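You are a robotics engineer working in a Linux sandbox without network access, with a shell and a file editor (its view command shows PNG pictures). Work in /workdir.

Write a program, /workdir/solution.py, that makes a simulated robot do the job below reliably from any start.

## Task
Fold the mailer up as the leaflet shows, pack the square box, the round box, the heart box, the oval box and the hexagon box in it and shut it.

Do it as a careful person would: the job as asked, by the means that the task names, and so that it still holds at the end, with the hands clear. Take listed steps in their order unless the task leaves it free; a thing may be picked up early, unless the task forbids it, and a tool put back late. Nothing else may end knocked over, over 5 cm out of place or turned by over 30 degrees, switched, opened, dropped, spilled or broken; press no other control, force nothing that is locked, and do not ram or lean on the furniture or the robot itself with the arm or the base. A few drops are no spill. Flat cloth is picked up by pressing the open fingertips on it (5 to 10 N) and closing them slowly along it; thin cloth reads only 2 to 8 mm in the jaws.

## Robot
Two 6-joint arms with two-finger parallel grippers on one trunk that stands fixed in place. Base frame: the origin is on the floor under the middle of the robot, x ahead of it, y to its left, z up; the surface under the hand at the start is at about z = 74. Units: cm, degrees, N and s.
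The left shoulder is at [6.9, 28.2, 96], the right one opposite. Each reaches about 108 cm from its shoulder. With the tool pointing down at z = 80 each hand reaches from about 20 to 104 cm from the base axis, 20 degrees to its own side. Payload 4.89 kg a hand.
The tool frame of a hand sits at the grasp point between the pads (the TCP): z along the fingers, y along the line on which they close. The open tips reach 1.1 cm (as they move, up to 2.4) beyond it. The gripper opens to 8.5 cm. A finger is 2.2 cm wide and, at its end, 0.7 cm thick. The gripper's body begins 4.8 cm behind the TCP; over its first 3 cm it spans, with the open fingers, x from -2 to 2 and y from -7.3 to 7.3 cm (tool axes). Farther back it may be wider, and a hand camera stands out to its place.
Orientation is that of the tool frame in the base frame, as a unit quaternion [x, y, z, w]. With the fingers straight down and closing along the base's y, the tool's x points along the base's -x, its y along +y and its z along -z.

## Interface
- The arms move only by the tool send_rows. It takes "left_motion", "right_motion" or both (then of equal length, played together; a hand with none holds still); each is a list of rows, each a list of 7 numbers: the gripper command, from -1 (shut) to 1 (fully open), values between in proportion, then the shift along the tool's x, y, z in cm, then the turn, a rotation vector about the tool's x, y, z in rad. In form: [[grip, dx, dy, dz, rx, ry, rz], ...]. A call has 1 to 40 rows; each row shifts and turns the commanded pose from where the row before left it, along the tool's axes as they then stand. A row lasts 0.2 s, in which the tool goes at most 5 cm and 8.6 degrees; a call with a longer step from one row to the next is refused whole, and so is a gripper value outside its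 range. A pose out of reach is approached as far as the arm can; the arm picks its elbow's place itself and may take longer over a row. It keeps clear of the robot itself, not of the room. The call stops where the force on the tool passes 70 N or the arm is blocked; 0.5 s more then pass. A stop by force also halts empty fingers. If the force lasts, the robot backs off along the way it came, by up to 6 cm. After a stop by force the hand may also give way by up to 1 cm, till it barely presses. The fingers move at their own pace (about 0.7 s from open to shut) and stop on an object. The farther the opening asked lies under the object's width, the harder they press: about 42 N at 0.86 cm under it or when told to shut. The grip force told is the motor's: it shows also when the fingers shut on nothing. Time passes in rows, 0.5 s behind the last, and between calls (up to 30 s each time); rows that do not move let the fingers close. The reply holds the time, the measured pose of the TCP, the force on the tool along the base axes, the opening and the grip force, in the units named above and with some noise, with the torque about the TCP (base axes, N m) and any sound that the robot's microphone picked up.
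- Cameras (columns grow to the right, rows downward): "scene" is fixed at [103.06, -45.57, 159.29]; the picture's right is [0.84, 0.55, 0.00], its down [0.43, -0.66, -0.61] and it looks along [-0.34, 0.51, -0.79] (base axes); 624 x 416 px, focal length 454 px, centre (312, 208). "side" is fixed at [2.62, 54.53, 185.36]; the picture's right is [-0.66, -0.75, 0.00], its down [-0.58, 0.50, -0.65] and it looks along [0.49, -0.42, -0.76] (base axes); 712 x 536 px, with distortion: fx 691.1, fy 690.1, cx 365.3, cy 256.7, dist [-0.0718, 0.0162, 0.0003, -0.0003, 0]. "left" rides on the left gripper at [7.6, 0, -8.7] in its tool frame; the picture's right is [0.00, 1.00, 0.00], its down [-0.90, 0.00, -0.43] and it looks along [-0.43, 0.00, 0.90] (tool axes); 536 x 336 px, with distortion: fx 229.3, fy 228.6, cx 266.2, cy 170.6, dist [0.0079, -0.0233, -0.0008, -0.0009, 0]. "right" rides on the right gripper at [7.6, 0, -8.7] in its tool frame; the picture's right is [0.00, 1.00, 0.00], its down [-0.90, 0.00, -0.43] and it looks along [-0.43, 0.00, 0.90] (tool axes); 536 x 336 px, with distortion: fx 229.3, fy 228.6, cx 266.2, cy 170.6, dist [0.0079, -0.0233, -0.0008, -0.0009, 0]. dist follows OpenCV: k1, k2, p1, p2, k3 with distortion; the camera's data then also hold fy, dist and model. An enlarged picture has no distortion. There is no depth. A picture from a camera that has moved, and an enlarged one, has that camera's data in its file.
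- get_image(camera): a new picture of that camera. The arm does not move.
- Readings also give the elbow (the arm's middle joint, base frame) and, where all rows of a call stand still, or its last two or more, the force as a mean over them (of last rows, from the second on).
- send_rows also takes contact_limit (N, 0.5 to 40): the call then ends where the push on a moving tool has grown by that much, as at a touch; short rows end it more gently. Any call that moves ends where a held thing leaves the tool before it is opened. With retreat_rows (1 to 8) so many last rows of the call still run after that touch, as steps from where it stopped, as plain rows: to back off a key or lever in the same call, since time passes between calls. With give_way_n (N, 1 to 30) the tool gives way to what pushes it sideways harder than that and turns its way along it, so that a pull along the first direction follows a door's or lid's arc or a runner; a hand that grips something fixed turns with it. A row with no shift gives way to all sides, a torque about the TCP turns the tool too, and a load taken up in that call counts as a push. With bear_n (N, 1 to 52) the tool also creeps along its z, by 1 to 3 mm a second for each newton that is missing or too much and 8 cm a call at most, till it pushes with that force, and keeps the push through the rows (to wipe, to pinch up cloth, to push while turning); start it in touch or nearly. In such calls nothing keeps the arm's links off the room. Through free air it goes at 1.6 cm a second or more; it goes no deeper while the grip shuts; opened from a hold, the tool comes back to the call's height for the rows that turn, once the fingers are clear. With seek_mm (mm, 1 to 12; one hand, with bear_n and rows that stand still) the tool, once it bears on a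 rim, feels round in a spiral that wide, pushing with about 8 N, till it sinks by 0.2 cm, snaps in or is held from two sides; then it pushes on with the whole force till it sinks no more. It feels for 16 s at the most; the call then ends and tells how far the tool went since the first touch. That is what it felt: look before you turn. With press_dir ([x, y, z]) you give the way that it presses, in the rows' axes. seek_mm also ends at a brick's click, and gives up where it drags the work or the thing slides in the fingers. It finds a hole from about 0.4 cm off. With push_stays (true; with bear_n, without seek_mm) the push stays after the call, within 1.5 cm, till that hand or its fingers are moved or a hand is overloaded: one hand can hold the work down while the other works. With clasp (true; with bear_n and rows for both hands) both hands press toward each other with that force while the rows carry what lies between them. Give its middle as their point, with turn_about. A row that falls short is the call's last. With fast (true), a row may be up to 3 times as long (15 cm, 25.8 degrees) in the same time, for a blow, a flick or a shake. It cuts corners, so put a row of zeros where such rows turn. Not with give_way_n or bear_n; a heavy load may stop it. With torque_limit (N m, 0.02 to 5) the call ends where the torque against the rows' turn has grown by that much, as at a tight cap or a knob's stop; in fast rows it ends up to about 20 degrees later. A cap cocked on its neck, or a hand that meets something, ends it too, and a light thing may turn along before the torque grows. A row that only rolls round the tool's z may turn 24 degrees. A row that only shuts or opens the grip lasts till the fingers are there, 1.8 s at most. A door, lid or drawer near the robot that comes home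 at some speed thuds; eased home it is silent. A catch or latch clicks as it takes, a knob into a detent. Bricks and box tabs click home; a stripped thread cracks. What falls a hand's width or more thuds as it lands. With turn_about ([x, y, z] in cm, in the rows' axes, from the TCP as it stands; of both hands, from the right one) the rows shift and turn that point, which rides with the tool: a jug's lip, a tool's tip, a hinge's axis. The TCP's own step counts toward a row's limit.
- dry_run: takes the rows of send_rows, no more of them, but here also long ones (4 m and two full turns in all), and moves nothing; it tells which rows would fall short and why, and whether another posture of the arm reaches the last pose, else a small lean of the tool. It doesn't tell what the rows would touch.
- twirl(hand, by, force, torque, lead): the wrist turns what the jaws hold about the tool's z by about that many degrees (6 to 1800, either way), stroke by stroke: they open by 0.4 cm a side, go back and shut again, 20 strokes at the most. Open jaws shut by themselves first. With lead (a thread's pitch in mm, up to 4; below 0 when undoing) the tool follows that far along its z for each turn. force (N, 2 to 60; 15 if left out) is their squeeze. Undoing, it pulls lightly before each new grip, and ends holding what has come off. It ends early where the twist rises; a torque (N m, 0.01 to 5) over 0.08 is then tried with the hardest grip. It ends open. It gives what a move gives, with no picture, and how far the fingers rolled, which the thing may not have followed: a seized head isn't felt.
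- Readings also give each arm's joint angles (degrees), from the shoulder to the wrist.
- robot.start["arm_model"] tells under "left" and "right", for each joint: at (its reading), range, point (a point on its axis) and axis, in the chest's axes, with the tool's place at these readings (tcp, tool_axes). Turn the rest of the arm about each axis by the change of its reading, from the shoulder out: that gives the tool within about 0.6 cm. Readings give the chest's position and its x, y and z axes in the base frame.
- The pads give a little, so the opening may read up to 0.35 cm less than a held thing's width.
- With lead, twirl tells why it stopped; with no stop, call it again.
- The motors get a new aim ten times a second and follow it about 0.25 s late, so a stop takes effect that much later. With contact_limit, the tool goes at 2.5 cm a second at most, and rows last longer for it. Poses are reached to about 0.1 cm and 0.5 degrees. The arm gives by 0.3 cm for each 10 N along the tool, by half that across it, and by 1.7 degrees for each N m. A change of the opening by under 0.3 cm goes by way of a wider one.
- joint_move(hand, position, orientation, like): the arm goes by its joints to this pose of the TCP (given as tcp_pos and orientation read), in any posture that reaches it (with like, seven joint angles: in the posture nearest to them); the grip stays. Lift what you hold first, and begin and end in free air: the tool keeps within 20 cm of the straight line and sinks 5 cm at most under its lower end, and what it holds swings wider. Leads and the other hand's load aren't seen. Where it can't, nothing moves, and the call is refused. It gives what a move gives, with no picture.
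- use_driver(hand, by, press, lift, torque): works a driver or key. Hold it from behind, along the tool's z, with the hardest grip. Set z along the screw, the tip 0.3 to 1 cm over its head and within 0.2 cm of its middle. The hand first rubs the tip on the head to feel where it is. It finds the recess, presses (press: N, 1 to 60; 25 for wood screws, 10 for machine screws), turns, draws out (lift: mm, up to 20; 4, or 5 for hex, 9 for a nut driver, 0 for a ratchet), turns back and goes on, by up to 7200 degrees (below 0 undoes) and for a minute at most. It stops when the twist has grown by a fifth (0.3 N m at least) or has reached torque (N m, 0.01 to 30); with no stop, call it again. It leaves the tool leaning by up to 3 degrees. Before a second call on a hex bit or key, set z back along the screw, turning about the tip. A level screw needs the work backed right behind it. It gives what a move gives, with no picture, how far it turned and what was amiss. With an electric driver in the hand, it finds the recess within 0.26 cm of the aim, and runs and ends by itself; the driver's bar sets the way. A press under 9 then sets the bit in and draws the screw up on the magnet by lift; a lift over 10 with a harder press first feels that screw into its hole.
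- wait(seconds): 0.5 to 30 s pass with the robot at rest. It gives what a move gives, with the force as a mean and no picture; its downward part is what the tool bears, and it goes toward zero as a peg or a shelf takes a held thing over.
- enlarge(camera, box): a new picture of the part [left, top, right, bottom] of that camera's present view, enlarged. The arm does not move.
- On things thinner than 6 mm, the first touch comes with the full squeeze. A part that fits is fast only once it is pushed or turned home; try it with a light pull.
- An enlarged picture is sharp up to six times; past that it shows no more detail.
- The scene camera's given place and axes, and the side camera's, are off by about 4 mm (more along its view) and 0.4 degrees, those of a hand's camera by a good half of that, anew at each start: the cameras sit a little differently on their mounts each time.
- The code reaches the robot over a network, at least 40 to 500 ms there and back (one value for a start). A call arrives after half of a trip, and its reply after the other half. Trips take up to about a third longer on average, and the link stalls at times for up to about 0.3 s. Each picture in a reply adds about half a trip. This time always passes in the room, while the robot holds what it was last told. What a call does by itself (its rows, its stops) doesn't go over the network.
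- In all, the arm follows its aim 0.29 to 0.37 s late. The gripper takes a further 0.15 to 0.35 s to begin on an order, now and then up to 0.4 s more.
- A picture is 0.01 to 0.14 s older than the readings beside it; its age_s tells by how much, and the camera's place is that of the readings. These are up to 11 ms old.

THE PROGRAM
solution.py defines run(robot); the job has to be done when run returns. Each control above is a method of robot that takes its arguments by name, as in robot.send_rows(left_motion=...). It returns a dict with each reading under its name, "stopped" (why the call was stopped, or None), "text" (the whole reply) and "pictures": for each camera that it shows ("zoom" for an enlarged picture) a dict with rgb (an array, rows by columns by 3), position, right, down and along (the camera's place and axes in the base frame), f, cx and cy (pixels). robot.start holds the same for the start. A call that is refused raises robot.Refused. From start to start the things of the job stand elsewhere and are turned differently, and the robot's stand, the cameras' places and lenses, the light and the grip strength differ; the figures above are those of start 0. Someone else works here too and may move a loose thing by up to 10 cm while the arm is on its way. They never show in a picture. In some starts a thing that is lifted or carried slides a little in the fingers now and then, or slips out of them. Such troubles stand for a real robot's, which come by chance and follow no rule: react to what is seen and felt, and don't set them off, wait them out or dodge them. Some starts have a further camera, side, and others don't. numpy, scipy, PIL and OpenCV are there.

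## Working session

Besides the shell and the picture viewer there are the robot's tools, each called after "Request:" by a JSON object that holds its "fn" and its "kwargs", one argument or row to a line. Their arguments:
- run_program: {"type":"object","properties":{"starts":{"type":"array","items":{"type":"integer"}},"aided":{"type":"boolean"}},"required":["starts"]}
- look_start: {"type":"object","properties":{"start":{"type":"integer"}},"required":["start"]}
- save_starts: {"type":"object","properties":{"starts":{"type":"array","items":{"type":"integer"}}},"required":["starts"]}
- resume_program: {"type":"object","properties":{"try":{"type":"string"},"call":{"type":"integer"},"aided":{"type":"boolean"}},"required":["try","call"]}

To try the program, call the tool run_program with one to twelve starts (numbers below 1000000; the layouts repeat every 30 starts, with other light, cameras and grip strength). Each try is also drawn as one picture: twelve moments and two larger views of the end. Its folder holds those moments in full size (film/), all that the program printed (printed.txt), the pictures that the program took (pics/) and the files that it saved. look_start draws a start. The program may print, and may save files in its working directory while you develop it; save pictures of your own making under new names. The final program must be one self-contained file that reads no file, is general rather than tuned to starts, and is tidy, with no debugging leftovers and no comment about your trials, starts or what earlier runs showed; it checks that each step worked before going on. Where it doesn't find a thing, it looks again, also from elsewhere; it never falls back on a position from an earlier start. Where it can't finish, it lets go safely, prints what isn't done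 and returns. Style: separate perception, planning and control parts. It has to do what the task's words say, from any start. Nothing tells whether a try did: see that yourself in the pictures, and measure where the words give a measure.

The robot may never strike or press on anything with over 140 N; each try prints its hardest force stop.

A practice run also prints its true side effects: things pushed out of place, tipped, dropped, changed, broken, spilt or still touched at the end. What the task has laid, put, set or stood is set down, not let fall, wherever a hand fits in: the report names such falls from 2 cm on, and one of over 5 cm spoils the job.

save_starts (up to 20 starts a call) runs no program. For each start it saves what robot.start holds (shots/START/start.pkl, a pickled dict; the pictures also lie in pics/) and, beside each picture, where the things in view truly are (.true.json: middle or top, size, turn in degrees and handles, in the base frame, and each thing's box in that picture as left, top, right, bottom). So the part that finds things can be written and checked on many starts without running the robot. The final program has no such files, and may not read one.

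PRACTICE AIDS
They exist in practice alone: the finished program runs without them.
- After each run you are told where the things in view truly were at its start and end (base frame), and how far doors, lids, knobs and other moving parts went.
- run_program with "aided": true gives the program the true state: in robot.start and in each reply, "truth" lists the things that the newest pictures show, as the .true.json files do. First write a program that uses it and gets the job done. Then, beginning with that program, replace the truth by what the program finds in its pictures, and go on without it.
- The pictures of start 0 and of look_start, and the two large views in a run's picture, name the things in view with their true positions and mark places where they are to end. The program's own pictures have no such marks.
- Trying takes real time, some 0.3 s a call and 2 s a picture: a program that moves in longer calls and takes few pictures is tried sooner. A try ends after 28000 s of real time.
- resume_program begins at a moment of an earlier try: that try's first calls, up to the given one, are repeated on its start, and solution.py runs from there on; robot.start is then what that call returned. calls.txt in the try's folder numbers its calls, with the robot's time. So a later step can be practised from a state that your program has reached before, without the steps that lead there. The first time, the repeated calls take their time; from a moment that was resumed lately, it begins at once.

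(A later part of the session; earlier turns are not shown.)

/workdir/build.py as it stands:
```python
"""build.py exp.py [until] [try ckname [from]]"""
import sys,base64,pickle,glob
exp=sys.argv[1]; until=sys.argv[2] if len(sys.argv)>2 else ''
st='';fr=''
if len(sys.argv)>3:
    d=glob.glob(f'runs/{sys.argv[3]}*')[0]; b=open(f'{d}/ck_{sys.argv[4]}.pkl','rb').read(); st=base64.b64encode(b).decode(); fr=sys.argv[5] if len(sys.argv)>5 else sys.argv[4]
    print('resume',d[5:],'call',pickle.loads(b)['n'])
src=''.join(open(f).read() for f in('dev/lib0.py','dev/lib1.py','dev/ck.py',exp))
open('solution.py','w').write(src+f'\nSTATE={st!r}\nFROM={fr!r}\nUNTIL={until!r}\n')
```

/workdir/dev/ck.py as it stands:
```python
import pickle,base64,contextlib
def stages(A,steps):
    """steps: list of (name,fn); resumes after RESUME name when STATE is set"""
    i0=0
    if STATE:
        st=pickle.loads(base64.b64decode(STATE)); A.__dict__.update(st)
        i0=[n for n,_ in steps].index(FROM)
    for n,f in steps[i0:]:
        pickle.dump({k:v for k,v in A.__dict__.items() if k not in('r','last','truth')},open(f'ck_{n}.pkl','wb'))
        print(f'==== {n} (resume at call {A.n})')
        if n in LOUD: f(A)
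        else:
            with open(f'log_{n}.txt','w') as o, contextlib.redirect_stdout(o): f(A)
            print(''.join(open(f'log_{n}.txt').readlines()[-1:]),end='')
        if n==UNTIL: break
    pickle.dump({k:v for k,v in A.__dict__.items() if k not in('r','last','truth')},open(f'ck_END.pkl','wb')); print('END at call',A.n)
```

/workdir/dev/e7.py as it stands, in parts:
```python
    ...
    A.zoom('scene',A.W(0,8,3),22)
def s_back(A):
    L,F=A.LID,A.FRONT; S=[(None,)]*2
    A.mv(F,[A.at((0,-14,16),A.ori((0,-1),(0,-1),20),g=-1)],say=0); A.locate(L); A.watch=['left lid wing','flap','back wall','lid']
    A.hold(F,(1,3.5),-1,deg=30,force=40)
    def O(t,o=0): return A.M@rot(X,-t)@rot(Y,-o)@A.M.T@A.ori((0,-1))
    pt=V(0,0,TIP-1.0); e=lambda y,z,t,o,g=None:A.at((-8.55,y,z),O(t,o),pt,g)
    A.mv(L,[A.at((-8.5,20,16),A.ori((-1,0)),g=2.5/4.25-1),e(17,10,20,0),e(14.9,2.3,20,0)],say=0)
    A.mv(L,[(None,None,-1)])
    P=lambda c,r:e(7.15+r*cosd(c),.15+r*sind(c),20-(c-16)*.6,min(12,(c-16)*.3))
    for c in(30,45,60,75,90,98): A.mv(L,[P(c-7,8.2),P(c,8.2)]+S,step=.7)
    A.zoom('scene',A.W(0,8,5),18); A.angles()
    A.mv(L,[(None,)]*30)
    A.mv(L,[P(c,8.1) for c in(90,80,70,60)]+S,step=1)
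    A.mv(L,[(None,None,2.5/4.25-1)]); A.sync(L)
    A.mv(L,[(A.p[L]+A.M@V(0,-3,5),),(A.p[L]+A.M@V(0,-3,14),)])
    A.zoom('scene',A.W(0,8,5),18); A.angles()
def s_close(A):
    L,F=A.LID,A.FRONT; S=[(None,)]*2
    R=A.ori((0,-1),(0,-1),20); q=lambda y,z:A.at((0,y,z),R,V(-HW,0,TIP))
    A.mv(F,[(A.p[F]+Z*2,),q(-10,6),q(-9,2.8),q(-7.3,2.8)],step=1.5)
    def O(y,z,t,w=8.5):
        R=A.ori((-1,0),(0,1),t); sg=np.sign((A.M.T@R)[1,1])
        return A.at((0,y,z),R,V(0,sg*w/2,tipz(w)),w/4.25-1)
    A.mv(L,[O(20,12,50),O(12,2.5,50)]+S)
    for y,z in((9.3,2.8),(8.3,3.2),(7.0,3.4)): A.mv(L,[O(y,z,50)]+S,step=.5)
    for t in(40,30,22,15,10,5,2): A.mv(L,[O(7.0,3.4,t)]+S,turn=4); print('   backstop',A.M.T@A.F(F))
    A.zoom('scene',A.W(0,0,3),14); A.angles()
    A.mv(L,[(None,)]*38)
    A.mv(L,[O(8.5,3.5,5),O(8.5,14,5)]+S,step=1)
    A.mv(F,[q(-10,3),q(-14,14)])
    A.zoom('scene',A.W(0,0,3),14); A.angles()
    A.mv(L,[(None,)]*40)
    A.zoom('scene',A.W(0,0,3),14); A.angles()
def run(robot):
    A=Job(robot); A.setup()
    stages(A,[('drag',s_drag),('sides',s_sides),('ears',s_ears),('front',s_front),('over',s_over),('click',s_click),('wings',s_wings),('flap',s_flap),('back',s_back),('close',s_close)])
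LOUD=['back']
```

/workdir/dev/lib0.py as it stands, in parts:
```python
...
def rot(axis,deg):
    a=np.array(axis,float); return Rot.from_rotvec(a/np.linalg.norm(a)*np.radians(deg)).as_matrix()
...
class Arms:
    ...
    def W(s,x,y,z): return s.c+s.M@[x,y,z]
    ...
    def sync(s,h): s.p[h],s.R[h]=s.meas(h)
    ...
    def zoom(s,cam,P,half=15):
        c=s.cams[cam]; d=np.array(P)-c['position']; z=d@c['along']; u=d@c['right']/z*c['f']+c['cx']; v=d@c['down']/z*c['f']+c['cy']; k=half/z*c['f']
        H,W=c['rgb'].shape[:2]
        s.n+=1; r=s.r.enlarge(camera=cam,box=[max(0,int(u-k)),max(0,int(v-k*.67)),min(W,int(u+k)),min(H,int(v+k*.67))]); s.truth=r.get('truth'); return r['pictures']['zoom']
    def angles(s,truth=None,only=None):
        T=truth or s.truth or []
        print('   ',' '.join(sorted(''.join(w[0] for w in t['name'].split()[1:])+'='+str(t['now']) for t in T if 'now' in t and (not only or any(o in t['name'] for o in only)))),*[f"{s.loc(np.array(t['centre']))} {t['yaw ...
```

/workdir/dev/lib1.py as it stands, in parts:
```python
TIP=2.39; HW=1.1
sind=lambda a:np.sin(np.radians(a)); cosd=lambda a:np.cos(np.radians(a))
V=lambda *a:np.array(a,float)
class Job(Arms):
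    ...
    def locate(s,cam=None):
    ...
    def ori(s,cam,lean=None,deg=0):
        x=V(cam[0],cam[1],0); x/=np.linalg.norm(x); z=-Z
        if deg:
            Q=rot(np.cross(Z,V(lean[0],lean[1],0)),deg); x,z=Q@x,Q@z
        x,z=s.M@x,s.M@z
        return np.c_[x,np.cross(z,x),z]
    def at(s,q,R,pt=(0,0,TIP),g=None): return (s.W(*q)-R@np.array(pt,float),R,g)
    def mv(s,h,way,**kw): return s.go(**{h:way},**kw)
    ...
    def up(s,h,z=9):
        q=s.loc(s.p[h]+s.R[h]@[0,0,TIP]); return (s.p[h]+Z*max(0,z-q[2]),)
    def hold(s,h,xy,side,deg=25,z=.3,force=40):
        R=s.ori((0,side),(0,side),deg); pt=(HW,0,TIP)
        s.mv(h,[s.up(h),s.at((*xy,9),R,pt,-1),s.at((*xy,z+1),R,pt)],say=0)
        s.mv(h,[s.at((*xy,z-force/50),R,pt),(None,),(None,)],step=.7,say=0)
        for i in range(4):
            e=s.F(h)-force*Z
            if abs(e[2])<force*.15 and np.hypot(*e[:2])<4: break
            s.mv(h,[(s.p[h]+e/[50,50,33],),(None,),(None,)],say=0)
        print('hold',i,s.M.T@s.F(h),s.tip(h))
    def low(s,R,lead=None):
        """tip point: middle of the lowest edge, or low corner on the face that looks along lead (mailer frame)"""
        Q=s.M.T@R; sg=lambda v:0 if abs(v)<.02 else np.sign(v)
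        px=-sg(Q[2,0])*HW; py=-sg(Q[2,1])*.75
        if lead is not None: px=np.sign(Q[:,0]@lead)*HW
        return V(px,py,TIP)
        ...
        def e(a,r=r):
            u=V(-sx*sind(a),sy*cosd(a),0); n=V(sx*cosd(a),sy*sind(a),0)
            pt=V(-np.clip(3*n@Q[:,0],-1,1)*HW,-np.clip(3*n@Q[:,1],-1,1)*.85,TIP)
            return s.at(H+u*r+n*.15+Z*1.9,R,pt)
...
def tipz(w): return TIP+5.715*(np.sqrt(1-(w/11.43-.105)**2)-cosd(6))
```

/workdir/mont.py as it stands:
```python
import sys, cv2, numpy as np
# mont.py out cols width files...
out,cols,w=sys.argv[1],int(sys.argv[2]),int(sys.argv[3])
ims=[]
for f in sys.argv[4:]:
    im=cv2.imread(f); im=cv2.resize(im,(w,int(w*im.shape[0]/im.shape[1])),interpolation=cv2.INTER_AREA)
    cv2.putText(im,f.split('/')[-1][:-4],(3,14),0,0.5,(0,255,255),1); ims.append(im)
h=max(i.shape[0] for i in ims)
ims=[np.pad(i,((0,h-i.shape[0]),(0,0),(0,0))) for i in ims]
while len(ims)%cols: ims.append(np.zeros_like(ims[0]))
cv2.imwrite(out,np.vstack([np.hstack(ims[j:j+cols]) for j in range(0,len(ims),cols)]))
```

Request:
{"fn": "run_program", "kwargs": {
  "starts": [5],
  "aided": true
}}

```text
start 5: the program ran to its end; ended at 444 s after 182 calls; force stops 0; side effects: mailer is still touched; picture: runs/032_start5/film.png
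truly, at the start (base frame, cm): mailer middle [73.7, -2.5, 74.1], turned 0.0 degrees; square box middle [66.2, -36.5, 75.5], turned -59.0 degrees; mailer inside top [73.7, -2.3, 74.3], turned 0.0 degrees; round box middle [92.2, 17.1, 75.5], turned 73.0 degrees; heart box middle [89.2, -29.6, 75.3], turned 21.0 degrees; oval box middle [83.8, 35.6, 75.4], turned -90.0 degrees; hexagon box middle [74.8, -29.4, 75.5], turned 115.0 degrees; mailer left lid wing middle [63.5, 15.7, 74.1], turned to 0.0 degrees (shut 90.0, open 0.0); mailer lid flap middle [73.7, 23.7, 74.1], turned to 0.0 degrees (shut 90.0, open 0.0); mailer lid middle [73.7, 15.5, 74.1], turned to 0.0 degrees (shut 90.0, open 0.0); mailer left back ear middle [62.5, 6.7, 74.1], turned to 0.0 degrees (shut 90.0, open 0.0); mailer inner wall middle [73.7, -16.4, 74.1], turned to 0.0 degrees (shut 90.0, open 0.0); mailer wall top middle [73.7, -14.1, 74.1], turned to -0.0 degrees (shut 90.0, open 0.0); mailer back wall middle [73.7, 6.8, 74.1], turned to -0.0 degrees (shut 90.0, open 0.0); mailer front wall middle [73.7, -11.7, 74.1], turned to -0.0 degrees (shut 90.0, open 0.0); mailer left front ear middle [62.5, -11.8, 74.1], turned to -0.0 degrees (shut 90.0, open 0.0)
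truly, at the end (base frame, cm): mailer middle [69.2, -9.4, 74.1], turned 3.0 degrees; square box middle [66.2, -36.5, 75.5], turned -59.0 degrees; mailer inside top [69.2, -9.2, 74.3], turned 3.0 degrees; round box middle [92.2, 17.1, 75.5], turned 73.0 degrees; heart box middle [89.2, -29.6, 75.3], turned 21.0 degrees; oval box middle [83.8, 35.6, 75.4], turned -90.0 degrees; hexagon box middle [74.8, -29.4, 75.5], turned 115.0 degrees; mailer back wall middle [68.7, -0.8, 75.6], turned to 44.5 degrees (shut 90.0, open 0.0); mailer right back ear middle [75.6, -2.0, 76.2], turned to 85.0 degrees (shut 90.0, open 0.0); mailer left back ear middle [61.9, -2.8, 76.2], turned to 85.0 degrees (shut 90.0, open 0.0); mailer right side middle [78.3, -8.9, 76.2], turned to 89.0 degrees (shut 90.0, open 0.0); mailer inner wall middle [69.5, -15.9, 76.2], turned to 89.4 degrees (shut 90.0, open 0.0); mailer wall top middle [69.5, -16.3, 78.3], turned to 89.6 degrees (shut 90.0, open 0.0); mailer left side middle [60.0, -9.9, 76.2], turned to 89.0 degrees (shut 90.0, open 0.0); mailer front wall middle [69.6, -16.6, 76.2], turned to 89.3 degrees (shut 90.0, open 0.0); mailer right front ear middle [76.1, -15.9, 76.2], turned to 89.5 degrees (shut 90.0, open 0.0)
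truly, parts that move: mailer left lid wing turns from 90 (shut) to 0 (open) degrees: 0 at the start, -0.1 to 164.4 on the way, 79.3 at the end; mailer lid flap turns from 90 (shut) to 0 (open) degrees: 0 at the start, -0.1 to 172 on the way, 102.9 at the end; mailer lid turns from 90 (shut) to 0 (open) degrees: 0 at the start, -44.4 to 0.3 on the way, -26.2 at the end; mailer left back ear turns from 90 (shut) to 0 (open) degrees: 0 at the start, -37.7 to 140.3 on the way, 85 at the end; mailer inner wall turns from 90 (shut) to 0 (open) degrees: 0 at the start, -0.2 to 123.6 on the way, 89.4 at the end; mailer wall top turns from 90 (shut) to 0 (open) degrees: -0 at the start, -0 to 95.2 on the way, 89.6 at the end; mailer back wall turns from 90 (shut) to 0 (open) degrees: -0 at the start, -1.1 to 91.5 on the way, 44.5 at the end; mailer front wall turns from 90 (shut) to 0 (open) degrees: -0 at the start, -0 to 92.1 on the way, 89.3 at the end
1)
    bw=0.2 fw=46.5 iw=28.1 lbe=80.2 lfe=80.3 ls=83.3 rbe=80.3 rs=83.0 wt=13.5 [0.  0.  0.1] 0.0 0
==== over (resume at call 96)
    bw=-0.0 fw=90.7 iw=121.8 lfe=89.9 ls=87.1 rs=87.1 wt=57.4 [0.  0.  0.1] 0.0 0
==== click (resume at call 108)
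    fw=89.3 iw=85.9 lbe=80.1 lfe=89.5 ls=89.8 rbe=80.2 rfe=89.5 rs=89.8 wt=93.1 [ 0.3 -0.2  0.2] 0.0 0
==== wings (resume at call 118)
    bw=-0.2 l=0.3 lf=0.2 llw=98.1 rlw=97.0 [0.  0.1 0.2] 0.0 0
==== flap (resume at call 146)
    fw=89.3 iw=86.2 lf=102.9 lfe=89.5 ls=89.7 rfe=89.5 rlw=97.0 rs=89.7 wt=92.8 [-0.1  0.   0.2] 0.0 0
==== back (resume at call 162)
located [68.5 -9.1 74. ] 0.0
hold 2 [-2.9  0.4 37. ] [0.98 4.5  0.76]
[170] t=418.1 l p=[-8.57 15.41  3.55] err=[-0.02  0.03 -0.06] re=0.3 F=[-2.8 -1.   0.8] o=0.28 
    bw=0.3 l=-0.3 llw=90.3 [0.  0.  0.1] 0.0 0
[171] t=420.1 l p=[-8.76 14.64  5.24] err=[-0.11  0.11 -0.37] re=1.1 F=[-4.5  2.8 -5. ] o=0.3 
    bw=15.7 l=-6.4 llw=86.6 [0.1 0.  0.1] 0.0 0
[172] t=422.1 l p=[-9.03 13.25  6.93] err=[-0.27  0.24 -0.39] re=1.9 F=[-5.8  5.6 -5.4] o=0.38 
    bw=33.9 l=-15.0 llw=83.0 [ 0.2 -0.1  0.1] 0.0 0
[173] t=424.1 l p=[-9.14 11.44  8.31] err=[-0.3   0.34 -0.29] re=2.3 F=[-10.7   7.9  -2.2] o=0.39 
    bw=53.2 l=-25.2 llw=80.1 [ 0.3 -0.2  0.1] 0.0 0
[174] t=426.1 l p=[-9.12  9.21  9.22] err=[-0.28  0.3  -0.16] re=1.7 F=[-9.6  7.1  0.3] o=0.39 
    bw=75.0 l=-38.3 llw=79.4 [ 0.3 -0.2  0.1] 1.0 0
[175] t=428.1 l p=[-9.11  6.99  9.52] err=[-0.27  0.4  -0.07] re=2.2 F=[-10.7  10.9   1.9] o=0.36 
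    bw=90.7 l=-44.4 llw=79.2 [ 0.4 -0.3  0.1] 1.0 0
[176] t=429.9 l p=[-9.15  5.84  9.5 ] err=[-0.31  0.49  0.04] re=2.3 F=[-13.4  16.3   7. ] o=0.36 
    bw=91.5 l=-39.8 llw=77.8 [ 0.7 -0.6  0.1] 3.0 0
    bw=91.5 iw=89.4 l=-39.8 lbe=107.7 llw=77.7 ls=88.9 rbe=107.7 rs=88.9 wt=89.6 [ 0.7 -0.6  0.1] 3.0 0
[178] t=437.0 l p=[-9.17  5.64  9.52] err=[-0.33  0.29  0.06] re=1.8 F=[-14.2  11.5   5.4] o=0.3 
    bw=91.5 l=-40.2 llw=77.1 [ 0.8 -0.7  0.1] 4.0 0
[179] t=439.8 l p=[-9.21 10.9   8.24] err=[-0.37 -0.15 -0.28] re=1.2 F=[-9.5 -0.2 -2. ] o=0.3 
    bw=53.2 l=-26.2 llw=78.8 [ 0.8 -0.4  0.1] 3.0 0
[180] t=441.6 l p=[-9.18 10.94  8.25] err=[-0.34 -0.11 -0.27] re=1.5 F=[ 0.4 -0.8 -1.3] o=2.49 
    bw=44.5 llw=79.3 [ 0.7 -0.3  0.1] 3.0 0
[181] t=443.5 l p=[-9.1   8.1  22.46] err=[0.08 0.16 0.21] re=1.7 F=[-0.2  0.5  0. ] o=2.49 
    bw=44.5 [ 0.7 -0.3  0.1] 3.0 0
    bw=44.5 fw=89.3 iw=89.4 lbe=85.0 ls=89.0 rbe=85.0 rfe=89.5 rs=89.0 wt=89.6 [ 0.7 -0.3  0.1] 3.0 0
END at call 182
```

```bash
cd /workdir; python3 - <<'E'
s=open('dev/e7.py').read()
i=s.index('def s_back'); j=s.index('def run(')
s=s[:i]+'''def s_back(A):
    L,F=A.LID,A.FRONT; S=[(None,)]*2
    A.mv(F,[A.at((0,-14,16),A.ori((0,-1),(0,-1),20),g=-1)],say=0); A.locate(L); A.watch=['left lid wing','flap','back wall','lid']
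    A.hold(F,(1,3.5),-1,deg=30,force=40)
    def O(t,o=-5): return A.M@rot(X,-t)@rot(Y,-o)@A.M.T@A.ori((0,-1))
    pt=V(0,0,TIP-1.0); e=lambda y,z,t,g=None:A.at((-8.5,y,z),O(t),pt,g)
    A.mv(L,[A.at((-8.5,20,16),A.ori((-1,0)),g=2.5/4.25-1),e(18,10,30),e(14.9,2.4,30)],say=0)
    A.mv(L,[(None,None,-1)])
    def P(b,slope):
        q=V(7.15,.15)+4.12*V(cosd(b),sind(b))+3.63*V(cosd(slope),sind(slope))+2.25*V(-sind(slope),cosd(slope))
        return e(*q,30-slope)
    for b in(30,60,80,94): A.mv(L,[P(b-d,(b-d)*.65) for d in(14,7,0)]+S,step=.7)
    A.mv(L,[(None,)]*35)
    A.mv(L,[P(b,61) for b in(80,65,50)]+S,step=1)
    A.mv(L,[(None,None,2.5/4.25-1)]); A.sync(L)
    A.mv(L,[(A.p[L]+A.M@V(0,-3,5),),(A.p[L]+A.M@V(0,-3,14),)])
    A.mv(F,[A.up(F),A.at((0,-14,16),A.ori((0,-1),(0,-1),20),g=-1)],say=0)
    A.zoom('scene',A.W(0,8,5),18); A.angles()
def s_close(A):
    L,F=A.LID,A.FRONT; S=[(None,)]*2; A.locate(F); A.watch=['wing','flap','back wall','lid','back ear']
    R=A.ori((0,-1),(0,-1),20); q=lambda y,z:A.at((0,y,z),R,V(-HW,0,TIP))
    A.mv(F,[q(-10,6),q(-9,3.2),q(-7.3,3.2)],step=1.5)
    def O(y,z,t,w=0):
        R=A.ori((-1,0),(0,1),t); sg=np.sign((A.M.T@R)[1,1])
        return A.at((0,y,z),R,V(0,sg*w/2,tipz(w)),w/4.25-1)
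    A.mv(L,[A.at((-14,14,26),A.ori((-1,0)),g=-1),O(26,22,45),O(25,8,45),O(19,8,45)]+S)
    A.mv(L,[O(14,8,45),O(12.5,5,45),O(11.5,2.2,45)]+S,step=1)
    for y,z in((9.3,2.4),(8.3,2.9),(7.4,3.0)): A.mv(L,[O(y,z,45)]+S,step=.5); print('   backstop',A.M.T@A.F(F))
    A.zoom('scene',A.W(0,3,6),18); A.angles()
    A.mv(L,[O(7.2,3.0,45,w) for w in np.linspace(0,8.5,12)]+S,step=.5)
    for t in(35,25,18,12,8,4): A.mv(L,[O(7.0,3.2,t,8.5)]+S,turn=4); print('   backstop',A.M.T@A.F(F))
    A.zoom('scene',A.W(0,0,3),14); A.angles()
    A.mv(L,[(None,)]*38)
    A.mv(L,[O(8.5,3.5,5,8.5),O(8.5,14,5,8.5)]+S,step=1)
    A.mv(F,[q(-10,3),q(-14,14)])
    A.zoom('scene',A.W(0,0,3),14); A.angles()
    A.mv(L,[(None,)]*40)
    A.zoom('scene',A.W(0,0,3),14); A.angles()
'''+s[j:]
s=s.replace("LOUD=['back']","LOUD=['close']")
open('dev/e7.py','w').write(s)
E
python3 build.py dev/e7.py - 032 back
```

```text
resume 032_start5 call 162
```

Request:
{"fn": "resume_program", "kwargs": {
  "try": "032_start5",
  "call": 162,
  "aided": true
}}

```text
start 5: the program crashed; ended at 440 s after 16 calls; force stops 0; side effects: mailer is still touched; picture: runs/033_start5/film.png
truly, at the start (base frame, cm): mailer middle [73.7, -2.5, 74.1], turned 0.0 degrees; square box middle [66.2, -36.5, 75.5], turned -59.0 degrees; mailer inside top [73.7, -2.3, 74.3], turned 0.0 degrees; round box middle [92.2, 17.1, 75.5], turned 73.0 degrees; heart box middle [89.2, -29.6, 75.3], turned 21.0 degrees; oval box middle [83.8, 35.6, 75.4], turned -90.0 degrees; hexagon box middle [74.8, -29.4, 75.5], turned 115.0 degrees; mailer left lid wing middle [63.5, 15.7, 74.1], turned to 0.0 degrees (shut 90.0, open 0.0); mailer lid flap middle [73.7, 23.7, 74.1], turned to 0.0 degrees (shut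 90.0, open 0.0); mailer lid middle [73.7, 15.5, 74.1], turned to 0.0 degrees (shut 90.0, open 0.0); mailer left back ear middle [62.5, 6.7, 74.1], turned to 0.0 degrees (shut 90.0, open 0.0); mailer inner wall middle [73.7, -16.4, 74.1], turned to 0.0 degrees (shut 90.0, open 0.0); mailer wall top middle [73.7, -14.1, 74.1], turned to -0.0 degrees (shut 90.0, open 0.0); mailer back wall middle [73.7, 6.8, 74.1], turned to -0.0 degrees (shut 90.0, open 0.0); mailer front wall middle [73.7, -11.7, 74.1], turned to -0.0 degrees (shut 90.0, open 0.0); mailer left front ear middle [62.5, -11.8, 74.1], turned to -0.0 degrees (shut 90.0, open 0.0)
truly, at the end (base frame, cm): mailer middle [68.6, -9.2, 74.1], turned 0.0 degrees; square box middle [66.2, -36.5, 75.5], turned -59.0 degrees; mailer inside top [68.6, -9.1, 74.3], turned 0.0 degrees; round box middle [92.2, 17.1, 75.5], turned 73.0 degrees; heart box middle [89.2, -29.6, 75.3], turned 21.0 degrees; oval box middle [83.8, 35.6, 75.4], turned -90.0 degrees; hexagon box middle [74.8, -29.4, 75.5], turned 115.0 degrees; mailer back wall middle [68.6, -0.5, 75.5], turned to 42.4 degrees (shut 90.0, open 0.0); mailer right back ear middle [75.5, -2.2, 76.2], turned to 85.0 degrees (shut 90.0, open 0.0); mailer left back ear middle [61.8, -2.2, 76.2], turned to 85.0 degrees (shut 90.0, open 0.0); mailer right side middle [77.8, -9.3, 76.2], turned to 89.3 degrees (shut 90.0, open 0.0); mailer left lid wing middle [60.1, 5.1, 82.7], turned to 94.5 degrees (shut 90.0, open 0.0); mailer inner wall middle [68.5, -15.7, 76.2], turned to 86.7 degrees (shut 90.0, open 0.0); mailer wall top middle [68.5, -16.1, 78.2], turned to 92.4 degrees (shut 90.0, open 0.0); mailer front wall middle [68.5, -16.4, 76.2], turned to 89.3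 degrees (shut 90.0, open 0.0); mailer left side middle [59.4, -9.2, 76.2], turned to 89.3 degrees (shut 90.0, open 0.0)
truly, parts that move: mailer left lid wing turns from 90 (shut) to 0 (open) degrees: 0 at the start, -0.5 to 166.6 on the way, 94.5 at the end; mailer lid flap turns from 90 (shut) to 0 (open) degrees: 0 at the start, 0 to 172 on the way, 103 at the end; mailer lid turns from 90 (shut) to 0 (open) degrees: 0 at the start, -26.5 to 10.3 on the way, 0.3 at the end; mailer left back ear turns from 90 (shut) to 0 (open) degrees: 0 at the start, -46.9 to 141.8 on the way, 85 at the end; mailer inner wall turns from 90 (shut) to 0 (open) degrees: 0 at the start, -0.2 to 122 on the way, 86.7 at the end; mailer wall top turns from 90 (shut) to 0 (open) degrees: -0 at the start, -0 to 95.2 on the way, 92.4 at the end; mailer back wall turns from 90 (shut) to 0 (open) degrees: -0 at the start, -1.2 to 88.1 on the way, 42.4 at the end; mailer front wall turns from 90 (shut) to 0 (open) degrees: -0 at the start, -0.1 to 91.4 on the way, 89.3 at the end
==== back (resume at call 162)
Traceback (most recent call last):
  File "solution.py", line 315, in run
    stages(A,[('drag',s_drag),('sides',s_sides),('ears',s_ears),('front',s_front),('over',s_over),('click',s_click),('wings',s_wings),('flap',s_flap),('back',s_back),('close',s_close)])
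    ~~~~~~^^^^^^^^^^^^^^^^^^^^^^^^^^^^^^^^^^^^^^^^^^^^^^^^^^^^^^^^^^^^^^^^^^^^^^^^^^^^^^^^^^^^^^^^^^^^^^^^^^^^^^^^^^^^^^^^^^^^^^^^^^^^^^^^^^^^^^^^^^^^^^^^^^^^^^^^^^^^^^^^^^^^^^^^^^^^^^^
  File "solution.py", line 183, in stages
    with open(f'log_{n}.txt','w') as o, contextlib.redirect_stdout(o): f(A)
                                                                       ~^^^
  File "solution.py", line 290, in s_back
    A.mv(L,[(A.p[L]+A.M@V(0,-3,5),),(A.p[L]+A.M@V(0,-3,14),)])
    ~~~~^^^^^^^^^^^^^^^^^^^^^^^^^^^^^^^^^^^^^^^^^^^^^^^^^^^^^^
  File "solution.py", line 96, in mv
    def mv(s,h,way,**kw): return s.go(**{h:way},**kw)
                                 ~~~~^^^^^^^^^^^^^^^^
  File "solution.py", line 52, in go
    if s.strict: raise RuntimeError('short')
                 ^^^^^^^^^^^^^^^^^^^^^^^^^^^
RuntimeError: short
```

```bash
cd /workdir; cat runs/033*/log_back.txt | cut -c1-120; head -32 runs/033*/printed.txt | cut -c1-160; python3 mont.py pics/m.png 2 640 $(ls runs/033*/pics/*zoom.png | tail -5)
```

```text
located [68.5 -9.1 74. ] 0.0
hold 2 [-0.7  1.7 37.3] [0.99 4.52 0.77]
[170] t=416.5 l p=[-8.38 15.68  3.53] err=[-0.    0.09 -0.07] re=1.0 F=[-1.4 -0.8  0. ] o=0.37 
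    bw=0.3 l=-0.2 llw=94.5 [0.  0.  0.1] 0.0 0
[171] t=419.1 l p=[-8.32 13.85  6.65] err=[ 0.06  0.21 -0.25] re=1.2 F=[-2.8  3.6 -5.2] o=0.34 
    bw=26.3 l=-6.0 llw=94.3 [0.  0.  0.1] 0.0 0
[172] t=421.7 l p=[-8.3  10.72  8.94] err=[ 0.08  0.32 -0.18] re=1.4 F=[-4.2  6.9 -5.5] o=0.34 
    bw=55.7 l=-15.6 llw=94.7 [0.  0.  0.1] 0.0 0
[173] t=424.1 l p=[-8.32  8.07  9.67] err=[ 0.06  0.26 -0.07] re=1.1 F=[-2.   5.8 -1.9] o=0.39 
    bw=76.3 l=-23.2 llw=94.5 [ 0.  -0.1  0.1] 0.0 0
[174] t=426.3 l p=[-8.3   6.36  9.74] err=[0.08 0.43 0.03] re=1.2 F=[-3.8  4.6 -2.2] o=0.32 ['the left wrist leant on so
    bw=88.1 l=-26.5 llw=94.7 [ 0.1 -0.1  0.1] 0.0 0
[175] t=434.2 l p=[-8.29  6.31  9.74] err=[0.09 0.38 0.03] re=1.2 F=[-2.4  3.4 -1.5] o=0.35 ['the left wrist leant on so
    bw=87.4 l=-25.9 llw=94.6 [ 0.1 -0.2  0.1] 0.0 0
[176] t=436.6 l p=[-8.25  8.94  8.79] err=[0.13 0.06 0.03] re=1.7 F=[ 0.8 -3.5 -0.9] o=0.33 ['the left wrist leant on so
    bw=49.9 l=10.3 llw=94.6 [ 0.1 -0.2  0.1] 0.0 0
[177] t=438.2 l p=[-8.29  9.04  8.78] err=[0.09 0.16 0.02] re=0.8 F=[ 0.   0.6 -0.7] o=2.48 
    bw=42.4 l=0.3 llw=94.5 [ 0.1 -0.1  0.1] 0.0 0
[178] t=439.6 l p=[-8.36  6.2  13.82] err=[-0.07  0.16 -8.96] re=0.0 F=[ 0.3  0.5 -0.1] o=2.48 ['left hand out of reach,
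    bw=42.4 llw=94.5 [ 0.1 -0.1  0.1] 0.0 0
SHORT left [-8.36  6.2  13.82] [-8.29  6.04 22.78]
==== back (resume at call 162)
Traceback (most recent call last):
  File "solution.py", line 315, in run
    stages(A,[('drag',s_drag),('sides',s_sides),('ears',s_ears),('front',s_front),('over',s_over),('click',s_click),('wings',s_wings),('flap',s_flap),('back',s_
    ~~~~~~^^^^^^^^^^^^^^^^^^^^^^^^^^^^^^^^^^^^^^^^^^^^^^^^^^^^^^^^^^^^^^^^^^^^^^^^^^^^^^^^^^^^^^^^^^^^^^^^^^^^^^^^^^^^^^^^^^^^^^^^^^^^^^^^^^^^^^^^^^^^^^^^^^^^^^
  File "solution.py", line 183, in stages
    with open(f'log_{n}.txt','w') as o, contextlib.redirect_stdout(o): f(A)
                                                                       ~^^^
  File "solution.py", line 290, in s_back
    A.mv(L,[(A.p[L]+A.M@V(0,-3,5),),(A.p[L]+A.M@V(0,-3,14),)])
    ~~~~^^^^^^^^^^^^^^^^^^^^^^^^^^^^^^^^^^^^^^^^^^^^^^^^^^^^^^
  File "solution.py", line 96, in mv
    def mv(s,h,way,**kw): return s.go(**{h:way},**kw)
                                 ~~~~^^^^^^^^^^^^^^^^
  File "solution.py", line 52, in go
    if s.strict: raise RuntimeError('short')
                 ^^^^^^^^^^^^^^^^^^^^^^^^^^^
RuntimeError: short
```

```bash
cd /workdir; grep -o "\['.*" runs/033*/log_back.txt; python3 - <<'E'
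import pickle,numpy as np
s=pickle.load(open('shots/5/start.pkl','rb'))
print(s['arm_model'])
print({k:v for k,v in s.items() if k not in('pictures','text','arm_model','truth')})
E
```

```text
['the left wrist leant on something, up to 15 N']
['the left wrist leant on something, up to 12 N']
['the left wrist leant on something, up to 10 N']
['left hand out of reach, approached as far as the arm can: row 3 (row 3: the arm would meet the other arm; short by 2.9 cm and 0.0 degrees)']
{'left': {'at': [7.14, 15.36, 0.0, 91.72, 107.09, 90.0, 7.13], 'range': [[-170.0, 170.0], [-95.0, 112.0], [0.0, 0.0], [2.0, 164.0], [-66.0, 273.0], [-170.0, 170.0], [-175.0, 175.0]], 'point': [[6.0, 42.0, 0.0], [4.29, 28.31, 0.0], [4.29, 28.31, 0.0], [17.09, 39.91, 40.98], [54.27, 35.25, 29.46], [52.69, 22.65, 29.46], [62.61, 21.41, 19.46]], 'axis': [[0.0, 0.0, -1.0], [0.1242, 0.9923, 0.0], [0.0, 0.0, 0.0], [0.1242, 0.9923, 0.0], [-0.1242, -0.9923, 0.0], [0.9923, -0.1242, 0.0001], [-0.0001, 0.0001, 1.0]], 'slides': [False, False, False, False, False, False, False], 'tcp': [62.61, 21.41, 5.26], 'tool_axes': [[-1.0, 0.0, -0.0001], [0.0, 1.0, -0.0001], [0.0001, -0.0001, -1.0]]}, 'right': {'at': [-4.1, 20.19, 0.0, 86.69, 106.88, 90.01, -4.1], 'range': [[-170.0, 170.0], [-95.0, 112.0], [0.0, 0.0], [2.0, 164.0], [-66.0, 273.0], [-170.0, 170.0], [-175.0, 175.0]], 'point': [[6.0, -42.0, 0.0], [6.99, -28.24, 0.0], [6.99, -28.24, 0.0], [20.68, -42.35, 39.89], [58.09, -45.03, 28.51], [59.0, -32.36, 28.51], [68.98, -33.08, 18.51]], 'axis': [[0.0, 0.0, 1.0], [0.0715, 0.9974, 0.0], [0.0, 0.0, 0.0], [0.0715, 0.9974, 0.0], [-0.0715, -0.9974, 0.0], [-0.9974, 0.0715, -0.0001], [0.0001, -0.0002, -1.0]], 'slides': [False, False, False, False, False, False, False], 'tcp': [68.98, -33.08, 4.31], 'tool_axes': [[-1.0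, -0.0001, -0.0001], [-0.0001, 1.0, -0.0002], [0.0001, -0.0002, -1.0]]}}
{'stopped': None, 't': 0.0, 'left_tcp_pos': [62.62, 21.42, 101.27], 'left_orientation': [0.0, 1.0, 0.0, 0.0], 'left_wrist_force': [-0.4, 0.1, 0.5], 'left_moment': [0.01, -0.02, -0.01], 'left_opening': 8.51, 'left_gripper_force': 0.1, 'left_joint angles': [7.1, 15.4, 0.0, 91.7, 107.1, 90.0, 7.1], 'left_elbow': [16.97, 39.95, 137.13], 'right_tcp_pos': [68.99, -33.07, 100.31], 'right_orientation': [0.0, 1.0, 0.0, 0.0], 'right_wrist_force': [0.7, -0.5, 0.0], 'right_moment': [-0.02, 0.01, 0.01], 'right_opening': 8.53, 'right_gripper_force': 0.1, 'right_joint angles': [-4.1, 20.2, 0.0, 86.7, 106.9, 90.0, -4.1], 'right_elbow': [20.74, -42.22, 135.92], 'chest position': [-0.0, 0.02, 96.02], 'chest axes': [[1.0, 0.0, 0.0], [0.0, 1.0, 0.0], [0.0, 0.0, 1.0]]}
```

```bash
cd /workdir; cat > dev/kin.py <<'E'
import numpy as np,pickle
from scipy.spatial.transform import Rotation as Rot
MODEL=pickle.load(open('/workdir/shots/5/start.pkl','rb'))['arm_model']; CH=np.array([0,0,96.])
def fk(h,q):
    m=MODEL[h]; R=np.eye(3); t=CH.copy(); P=[];A=[]
    for i in range(7):
        p,a=np.array(m['point'][i]),np.array(m['axis'][i]); P.append(R@p+t); A.append(R@a)
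        if i!=2:
            Q=Rot.from_rotvec(a*np.radians(q[i]-m['at'][i])).as_matrix(); t=t+R@(p-Q@p); R=R@Q
    return R@m['tcp']+t,R@np.array(m['tool_axes']).T,np.array(P),np.array(A)
def ik(h,p,R,q=None):
    q=np.array(MODEL[h]['at'] if q is None else q,float)
    for it in range(60):
        p0,R0,P,A=fk(h,q); e=np.r_[p-p0,Rot.from_matrix(R@R0.T).as_rotvec()*30]
        if np.linalg.norm(e)<.02: break
        J=np.r_[np.cross(A,p0-P).T,A.T*30]; d=J.T@np.linalg.solve(J@J.T+np.eye(6)*1,e); d*=min(1,.3/np.abs(d).max()); q+=np.degrees(d)
        q[3]=max(q[3],2)
    return q,np.linalg.norm(e)
def caps(h,q):
    p,R,P,A=fk(h,q); x,y,z=R.T; u=lambda v:v/np.linalg.norm(v)
    w3=p-24.2*z; a4=u(P[5]-P[4]); a5=u(w3-P[5])
    return dict(fore=(P[3],P[4],4.2),w1=(P[4]-1.5*a4,P[5],4.2),w2=(P[5]-1.5*a5,w3,4.2),w3=(w3-1.5*z,p-10*z,4.2),kn=(p-6.5*z-4.5*y,p-6.5*z+4.5*y,2.1),
      cam=(p-9.7*z+8*x,p-12*z+4*x,2.4),box=(p-9.5*z-4*x,p-12*z-4*x,2.0),fin=(p-5*z,p+1.2*z,1.4))
def seg(a,b,c,d):
    t=np.linspace(0,1,12)[:,None]; P=a+(b-a)*t; s=np.clip((P-c)@(d-c)/((d-c)@(d-c)),0,1)[:,None]; return np.linalg.norm(P-c-s*(d-c),axis=1).min()
def clear(ql,qr):
    L,R=caps('left',ql),caps('right',qr)
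    return min((round(seg(a[0],a[1],b[0],b[1])-a[2]-b[2],1),k,j) for k,a in L.items() for j,b in R.items())
E
cat > tmp1.py <<'E'
import sys; sys.path.insert(0,'dev')
from kin import *
exec(open('dev/lib0.py').read()+open('dev/lib1.py').read())
A=Job.__new__(Job); A.c=V(68.5,-9.1,74); A.M=np.eye(3)
def both(l,r):
    ql,el=ik('left',*l[:2]); qr,er=ik('right',*r[:2]); return clear(ql,qr),round(el,1),round(er,1),int(ql[6]),int(ql[3])
def P(b,slope,t0,o=-5):
    q=V(7.15,.15)+4.12*V(cosd(b),sind(b))+3.63*V(cosd(slope),sind(slope))+2.25*V(-sind(slope),cosd(slope))
    return A.at((-8.5,*q),rot(X,slope-t0)@rot(Y,-o)@A.ori((0,-1)),V(0,0,TIP-1))
def H(xy,cam,lean,d): R=A.ori(cam,lean,d); return A.at((*xy,.3),R,A.low(R))
if __name__=='__main__':
  print('033',[both(P(b,b*.65,30),H((1,3.5),(0,-1),(0,-1),30)) for b in(60,80,94)])
  print('032',both(P(94,49,20,12),H((1,3.5),(0,-1),(0,-1),30)))
  for t0 in(30,40,45):
    for xy,l,d in(((1,3.5),(0,-1),30),((3,3.5),(.6,-1),30),((3,3.5),(1,-1),30),((3,3.5),(1,-.5),25)):
        print(t0,xy,l,d,both(P(94,58,t0),H(xy,l,l,d)))
  print('click',both(A.at((6,-6.6,4.4),A.ori((0,1),(0,1),25),(HW,0,TIP)),A.at((-4.5,-6.85,1.1),A.ori((-1,0)))))
  print('over',both(A.at((0,3.5,.3),A.ori((0,1),(0,1),25),(HW,0,TIP)),A.at((-4.5,-6,1.1),A.ori((-1,0)))))
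  for sx in(-1,1):
    Hh=A.at((0,5.5,.3),A.ori((0,1),(0,1),25),(HW,0,TIP))
    print('side',both(Hh,A.at((sx*14.3,2,0),A.ori((-1,0),(0,-1),8))),both(Hh,A.at((sx*7.2,0,1),A.ori((-1,0),(0,-1),30))))
    Hh=A.at((0,14,.3),A.ori((0,-1),(0,-1),20),(HW,0,TIP))
    print('wing',both(A.at((sx*13,17.5,0),A.ori((-1,0),(0,1),8)),Hh),both(A.at((sx*7.2,19.5,1),A.ori((-1,0),(0,1),30)),Hh))
E
python3 tmp1.py
```

```text
033 [((np.float64(3.4), 'cam', 'w3'), np.float64(0.0), np.float64(0.0), 118, 81), ((np.float64(1.9), 'kn', 'box'), np.float64(0.0), np.float64(0.0), 126, 69), ((np.float64(-1.7), 'w3', 'w2'), np.float64(0.0), np.float64(0.0), 132, 58)]
032 ((np.float64(1.0), 'w3', 'w2'), np.float64(0.0), np.float64(0.0), 127, 77)
30 (1, 3.5) (0, -1) 30 ((np.float64(-0.4), 'w3', 'w2'), np.float64(0.0), np.float64(0.0), 130, 61)
30 (3, 3.5) (0.6, -1) 30 ((np.float64(-1.0), 'w3', 'w2'), np.float64(0.0), np.float64(0.0), 130, 61)
30 (3, 3.5) (1, -1) 30 ((np.float64(-0.2), 'w3', 'w2'), np.float64(0.0), np.float64(0.0), 130, 61)
30 (3, 3.5) (1, -0.5) 25 ((np.float64(-0.3), 'w3', 'w2'), np.float64(0.0), np.float64(0.0), 130, 61)
40 (1, 3.5) (0, -1) 30 ((np.float64(1.5), 'kn', 'box'), np.float64(0.0), np.float64(0.0), 125, 69)
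40 (3, 3.5) (0.6, -1) 30 ((np.float64(2.4), 'w3', 'w2'), np.float64(0.0), np.float64(0.0), 125, 69)
40 (3, 3.5) (1, -1) 30 ((np.float64(2.3), 'w3', 'w2'), np.float64(0.0), np.float64(0.0), 125, 69)
40 (3, 3.5) (1, -0.5) 25 ((np.float64(0.6), 'w3', 'w2'), np.float64(0.0), np.float64(0.0), 125, 69)
45 (1, 3.5) (0, -1) 30 ((np.float64(1.9), 'kn', 'box'), np.float64(0.0), np.float64(0.0), 122, 73)
45 (3, 3.5) (0.6, -1) 30 ((np.float64(4.1), 'kn', 'box'), np.float64(0.0), np.float64(0.0), 122, 73)
45 (3, 3.5) (1, -1) 30 ((np.float64(3.8), 'w3', 'w2'), np.float64(0.0), np.float64(0.0), 122, 73)
45 (3, 3.5) (1, -0.5) 25 ((np.float64(1.5), 'w3', 'w2'), np.float64(0.0), np.float64(0.0), 122, 73)
click ((np.float64(-0.5), 'kn', 'box'), np.float64(0.0), np.float64(0.0), -62, 54)
over ((np.float64(3.6), 'box', 'kn'), np.float64(0.0), np.float64(0.0), -67, 81)
side ((np.float64(6.1), 'kn', 'kn'), np.float64(0.0), np.float64(0.0), -69, 84) ((np.float64(5.3), 'kn', 'kn'), np.float64(0.0), np.float64(0.0), -69, 84)
wing ((np.float64(4.6), 'kn', 'kn'), np.float64(0.0), np.float64(0.0), 17, 110) ((np.float64(4.5), 'kn', 'kn'), np.float64(0.0), np.float64(0.0), 5, 110)
side ((np.float64(4.1), 'box', 'cam'), np.float64(0.0), np.float64(0.0), -69, 84) ((np.float64(5.3), 'kn', 'kn'), np.float64(0.0), np.float64(0.0), -69, 84)
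wing ((np.float64(2.4), 'cam', 'box'), np.float64(0.0), np.float64(0.0), 12, 61) ((np.float64(4.5), 'kn', 'kn'), np.float64(0.0), np.float64(0.0), 4, 83)
```

```bash
cd /workdir; python3 - <<'E'
s=open('dev/lib1.py').read()
s=s.replace("def hold(s,h,xy,side,deg=25,z=.3,force=40):\n        R=s.ori((0,side),(0,side),deg)","def hold(s,h,xy,side,deg=25,z=.3,force=40,lx=0):\n        R=s.ori((lx,side),(lx,side),deg)")
open('dev/lib1.py','w').write(s)
s=open('dev/e7.py').read()
s=s.replace("A.hold(F,(1,3.5),-1,deg=30,force=40)","A.hold(F,(2.5,3.5),-1,deg=30,force=40,lx=.6)")
s=s.replace("e(18,10,30),e(14.9,2.4,30)]","e(18,10,43),e(14.9,2.4,43)]").replace("return e(*q,30-slope)","return e(*q,43-slope)").replace("(b-d)*.65)","(b-d)*.62)").replace("P(b,61)","P(b,58)").replace("for b in(30,60,80,94)","for b in(30,60,80,96)")
s=s.replace("A.mv(L,[(A.p[L]+A.M@V(0,-3,5),),(A.p[L]+A.M@V(0,-3,14),)])\n    A.mv(F,[A.up(F),A.at((0,-14,16),A.ori((0,-1),(0,-1),20),g=-1)],say=0)","A.mv(F,[A.up(F),A.at((4,-16,16),A.ori((0,-1),(0,-1),20),g=-1)],say=0)\n    A.mv(L,[(A.p[L]+A.M@V(0,-2.5,4),),(A.p[L]+A.M@V(-6,0,14),)])")
open('dev/e7.py','w').write(s)
E
python3 build.py dev/e7.py - 032 back
```

```text
resume 032_start5 call 162
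```

Request:
{"fn": "resume_program", "kwargs": {
  "try": "032_start5",
  "call": 162,
  "aided": true
}}

```text
start 5: the program ran to its end; ended at 501 s after 40 calls; force stops 5, the hardest at 80 N; side effects: mailer lid is still touched; picture: runs/034_start5/film.png
truly, at the start (base frame, cm): mailer middle [73.7, -2.5, 74.1], turned 0.0 degrees; square box middle [66.2, -36.5, 75.5], turned -59.0 degrees; mailer inside top [73.7, -2.3, 74.3], turned 0.0 degrees; round box middle [92.2, 17.1, 75.5], turned 73.0 degrees; heart box middle [89.2, -29.6, 75.3], turned 21.0 degrees; oval box middle [83.8, 35.6, 75.4], turned -90.0 degrees; hexagon box middle [74.8, -29.4, 75.5], turned 115.0 degrees; mailer left lid wing middle [63.5, 15.7, 74.1], turned to 0.0 degrees (shut 90.0, open 0.0); mailer lid flap middle [73.7, 23.7, 74.1], turned to 0.0 degrees (shut 90.0, open 0.0); mailer lid middle [73.7, 15.5, 74.1], turned to 0.0 degrees (shut 90.0, open 0.0); mailer left back ear middle [62.5, 6.7, 74.1], turned to 0.0 degrees (shut 90.0, open 0.0); mailer inner wall middle [73.7, -16.4, 74.1], turned to 0.0 degrees (shut 90.0, open 0.0); mailer wall top middle [73.7, -14.1, 74.1], turned to -0.0 degrees (shut 90.0, open 0.0); mailer back wall middle [73.7, 6.8, 74.1], turned to -0.0 degrees (shut 90.0, open 0.0); mailer front wall middle [73.7, -11.7, 74.1], turned to -0.0 degrees (shut 90.0, open 0.0); mailer left front ear middle [62.5, -11.8, 74.1], turned to -0.0 degrees (shut 90.0, open 0.0)
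truly, at the end (base frame, cm): mailer middle [68.9, -14.4, 80.2], turned -2.0 degrees; square box middle [66.2, -36.5, 75.5], turned -59.0 degrees; mailer inside top [68.9, -14.4, 80.4], turned -2.0 degrees; round box middle [92.2, 17.1, 75.5], turned 73.0 degrees; heart box middle [89.2, -29.6, 75.3], turned 21.0 degrees; oval box middle [83.8, 35.6, 75.4], turned -90.0 degrees; hexagon box middle [74.8, -29.4, 75.5], turned 115.0 degrees; mailer back wall middle [69.0, -11.6, 88.2], turned to 58.0 degrees (shut 90.0, open 0.0); mailer lid middle [69.0, -11.8, 96.6], turned to -33.8 degrees (shut 90.0, open 0.0); mailer left back ear middle [62.1, -12.4, 87.1], turned to 90.9 degrees (shut 90.0, open 0.0); mailer right back ear middle [75.8, -12.9, 87.1], turned to 90.9 degrees (shut 90.0, open 0.0); mailer left lid wing middle [60.4, -13.0, 97.1], turned to 94.3 degrees (shut 90.0, open 0.0); mailer wall top middle [68.7, -21.4, 76.4], turned to 91.2 degrees (shut 90.0, open 0.0); mailer right lid wing middle [77.4, -13.6, 97.1], turned to 97.3 degrees (shut 90.0, open 0.0); mailer left side middle [59.7, -15.8, 81.3], turned to 89.3 degrees (shut 90.0, open 0.0); mailer inner wall middle [68.7, -19.4, 75.7], turned to 87.8 degrees (shut 90.0, open 0.0)
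truly, parts that move: mailer left lid wing turns from 90 (shut) to 0 (open) degrees: 0 at the start, 0 to 99.3 on the way, 94.3 at the end; mailer lid flap turns from 90 (shut) to 0 (open) degrees: 0 at the start, 0 to 152.4 on the way, 103.5 at the end; mailer lid turns from 90 (shut) to 0 (open) degrees: 0 at the start, -77.3 to 6.5 on the way, -33.8 at the end; mailer left back ear turns from 90 (shut) to 0 (open) degrees: 0 at the start, 0 to 91.8 on the way, 90.9 at the end; mailer inner wall turns from 90 (shut) to 0 (open) degrees: 0 at the start, 0 to 87.8 on the way, 87.8 at the end; mailer wall top turns from 90 (shut) to 0 (open) degrees: -0 at the start, -0 to 92.9 on the way, 91.2 at the end; mailer back wall turns from 90 (shut) to 0 (open) degrees: -0 at the start, -0.1 to 90.6 on the way, 58 at the end; mailer front wall turns from 90 (shut) to 0 (open) degrees: -0 at the start, -0 to 90.8 on the way, 89.3 at the end
from after the stop); the commanded pose is now the measured one']
    bw=60.2 l=-29.9 lbe=91.8 lf=103.5 llw=94.3 rlw=97.4 [ 0.76 -9.    2.7 ] -1.0 21
   backstop [-1.1  -0.11  0.3 ]
[191] t=471.0 l p=[0.04 3.66 5.99] err=[ 0.04  0.05 -0.01] re=0.1 F=[0.8  0.51 0.5 ] o=8.53 ['stops so far: 5, the hardest at 80 N']
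    bw=63.2 l=-32.5 lbe=90.9 rbe=90.9 [ 0.66 -9.1   3.4 ] 0.0 27
   backstop [ 0.19  0.9  -0.5 ]
[192] t=472.6 l p=[0.09 3.38 5.62] err=[0.09 0.08 0.06] re=0.2 F=[ 0.  -0.3 -0.5] o=8.53 ['stops so far: 5, the hardest at 80 N']
    bw=63.5 l=-32.5 lbe=90.9 rbe=90.9 [ 0.66 -9.    3.7 ] 0.0 30
   backstop [-0.19 -1.4  -0.7 ]
[193] t=474.2 l p=[0.05 3.15 5.27] err=[0.05 0.08 0.11] re=0.4 F=[0.3 0.5 0. ] o=8.53 ['stops so far: 5, the hardest at 80 N']
    bw=66.5 l=-33.8 lbe=90.9 rbe=90.9 [ 0.66 -9.1   3.9 ] 0.0 32
   backstop [-0.69 -1.4  -0.4 ]
[194] t=475.6 l p=[-0.02  3.    5.03] err=[-0.02  0.05  0.15] re=0.1 F=[-0.42  2.3   1.5 ] o=8.53 ['stops so far: 5, the hardest at 80 N']
    bw=82.7 l=-35.9 lbe=90.9 rbe=90.9 [ 0.56 -9.1   3.6 ] 0.0 29
   backstop [ 0.82 -2.59  0.8 ]
[195] t=477.0 l p=[0.04 3.07 4.76] err=[0.04 0.23 0.16] re=0.6 F=[0.27 4.1  2.9 ] o=8.53 ['stops so far: 5, the hardest at 80 N']
    bw=90.6 l=-35.8 lbe=90.9 rbe=90.9 [ 0.66 -9.2   3.3 ] 0.0 26
   backstop [-0.07 -4.1   1.1 ]
    bw=90.6 fw=90.0 iw=87.6 l=-35.8 lbe=90.9 ls=89.3 rbe=90.9 rs=89.3 wt=91.4 [ 0.66 -9.2   3.3 ] 0.0 26
[197] t=485.7 l p=[0.1  3.05 4.72] err=[0.1  0.21 0.12] re=0.5 F=[-0.73  4.9   2.4 ] o=8.53 ['stops so far: 5, the hardest at 80 N']
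    bw=90.6 l=-35.8 lbe=90.9 rbe=90.9 [ 0.66 -9.3   3.2 ] 0.0 26
[198] t=489.5 l p=[ 0.02  4.37 15.61] err=[0.02 0.01 0.14] re=0.2 F=[ 0.3 -0.2  0. ] o=8.53 ['stops so far: 5, the hardest at 80 N']
    bw=58.1 l=-33.9 lbe=90.9 llw=94.3 [ 0.76 -9.4   5.3 ] -1.0 47
[199] t=491.3 r p=[ -0.27 -15.74  15.79] err=[-0.27  0.11 -0.08] re=0.3 F=[ 0.1  0.4 -1. ] o=0.0 ['stops so far: 5, the hardest at 80 N']
    bw=58.1 l=-33.8 lbe=90.9 llw=94.3 rbe=90.9 rlw=97.3 [ 0.43 -5.2   6.2 ] -2.0 59
    bw=58.1 iw=87.8 l=-33.8 lbe=90.9 llw=94.3 ls=89.3 rbe=90.9 rlw=97.3 wt=91.2 [ 0.43 -5.2   6.2 ] -2.0 59
[201] t=500.4 l p=[ 0.02  4.37 15.6 ] err=[0.02 0.01 0.13] re=0.2 F=[-0.4  0.2 -0.2] o=8.53 ['stops so far: 5, the hardest at 80 N']
    bw=58.0 l=-33.8 lbe=90.9 llw=94.3 rbe=90.9 rlw=97.3 [ 0.43 -5.2   6.2 ] -2.0 59
    bw=58.0 iw=87.8 l=-33.8 lbe=90.9 llw=94.3 ls=89.3 rbe=90.9 rlw=97.3 wt=91.2 [ 0.43 -5.2   6.2 ] -2.0 59
END at call 202
```

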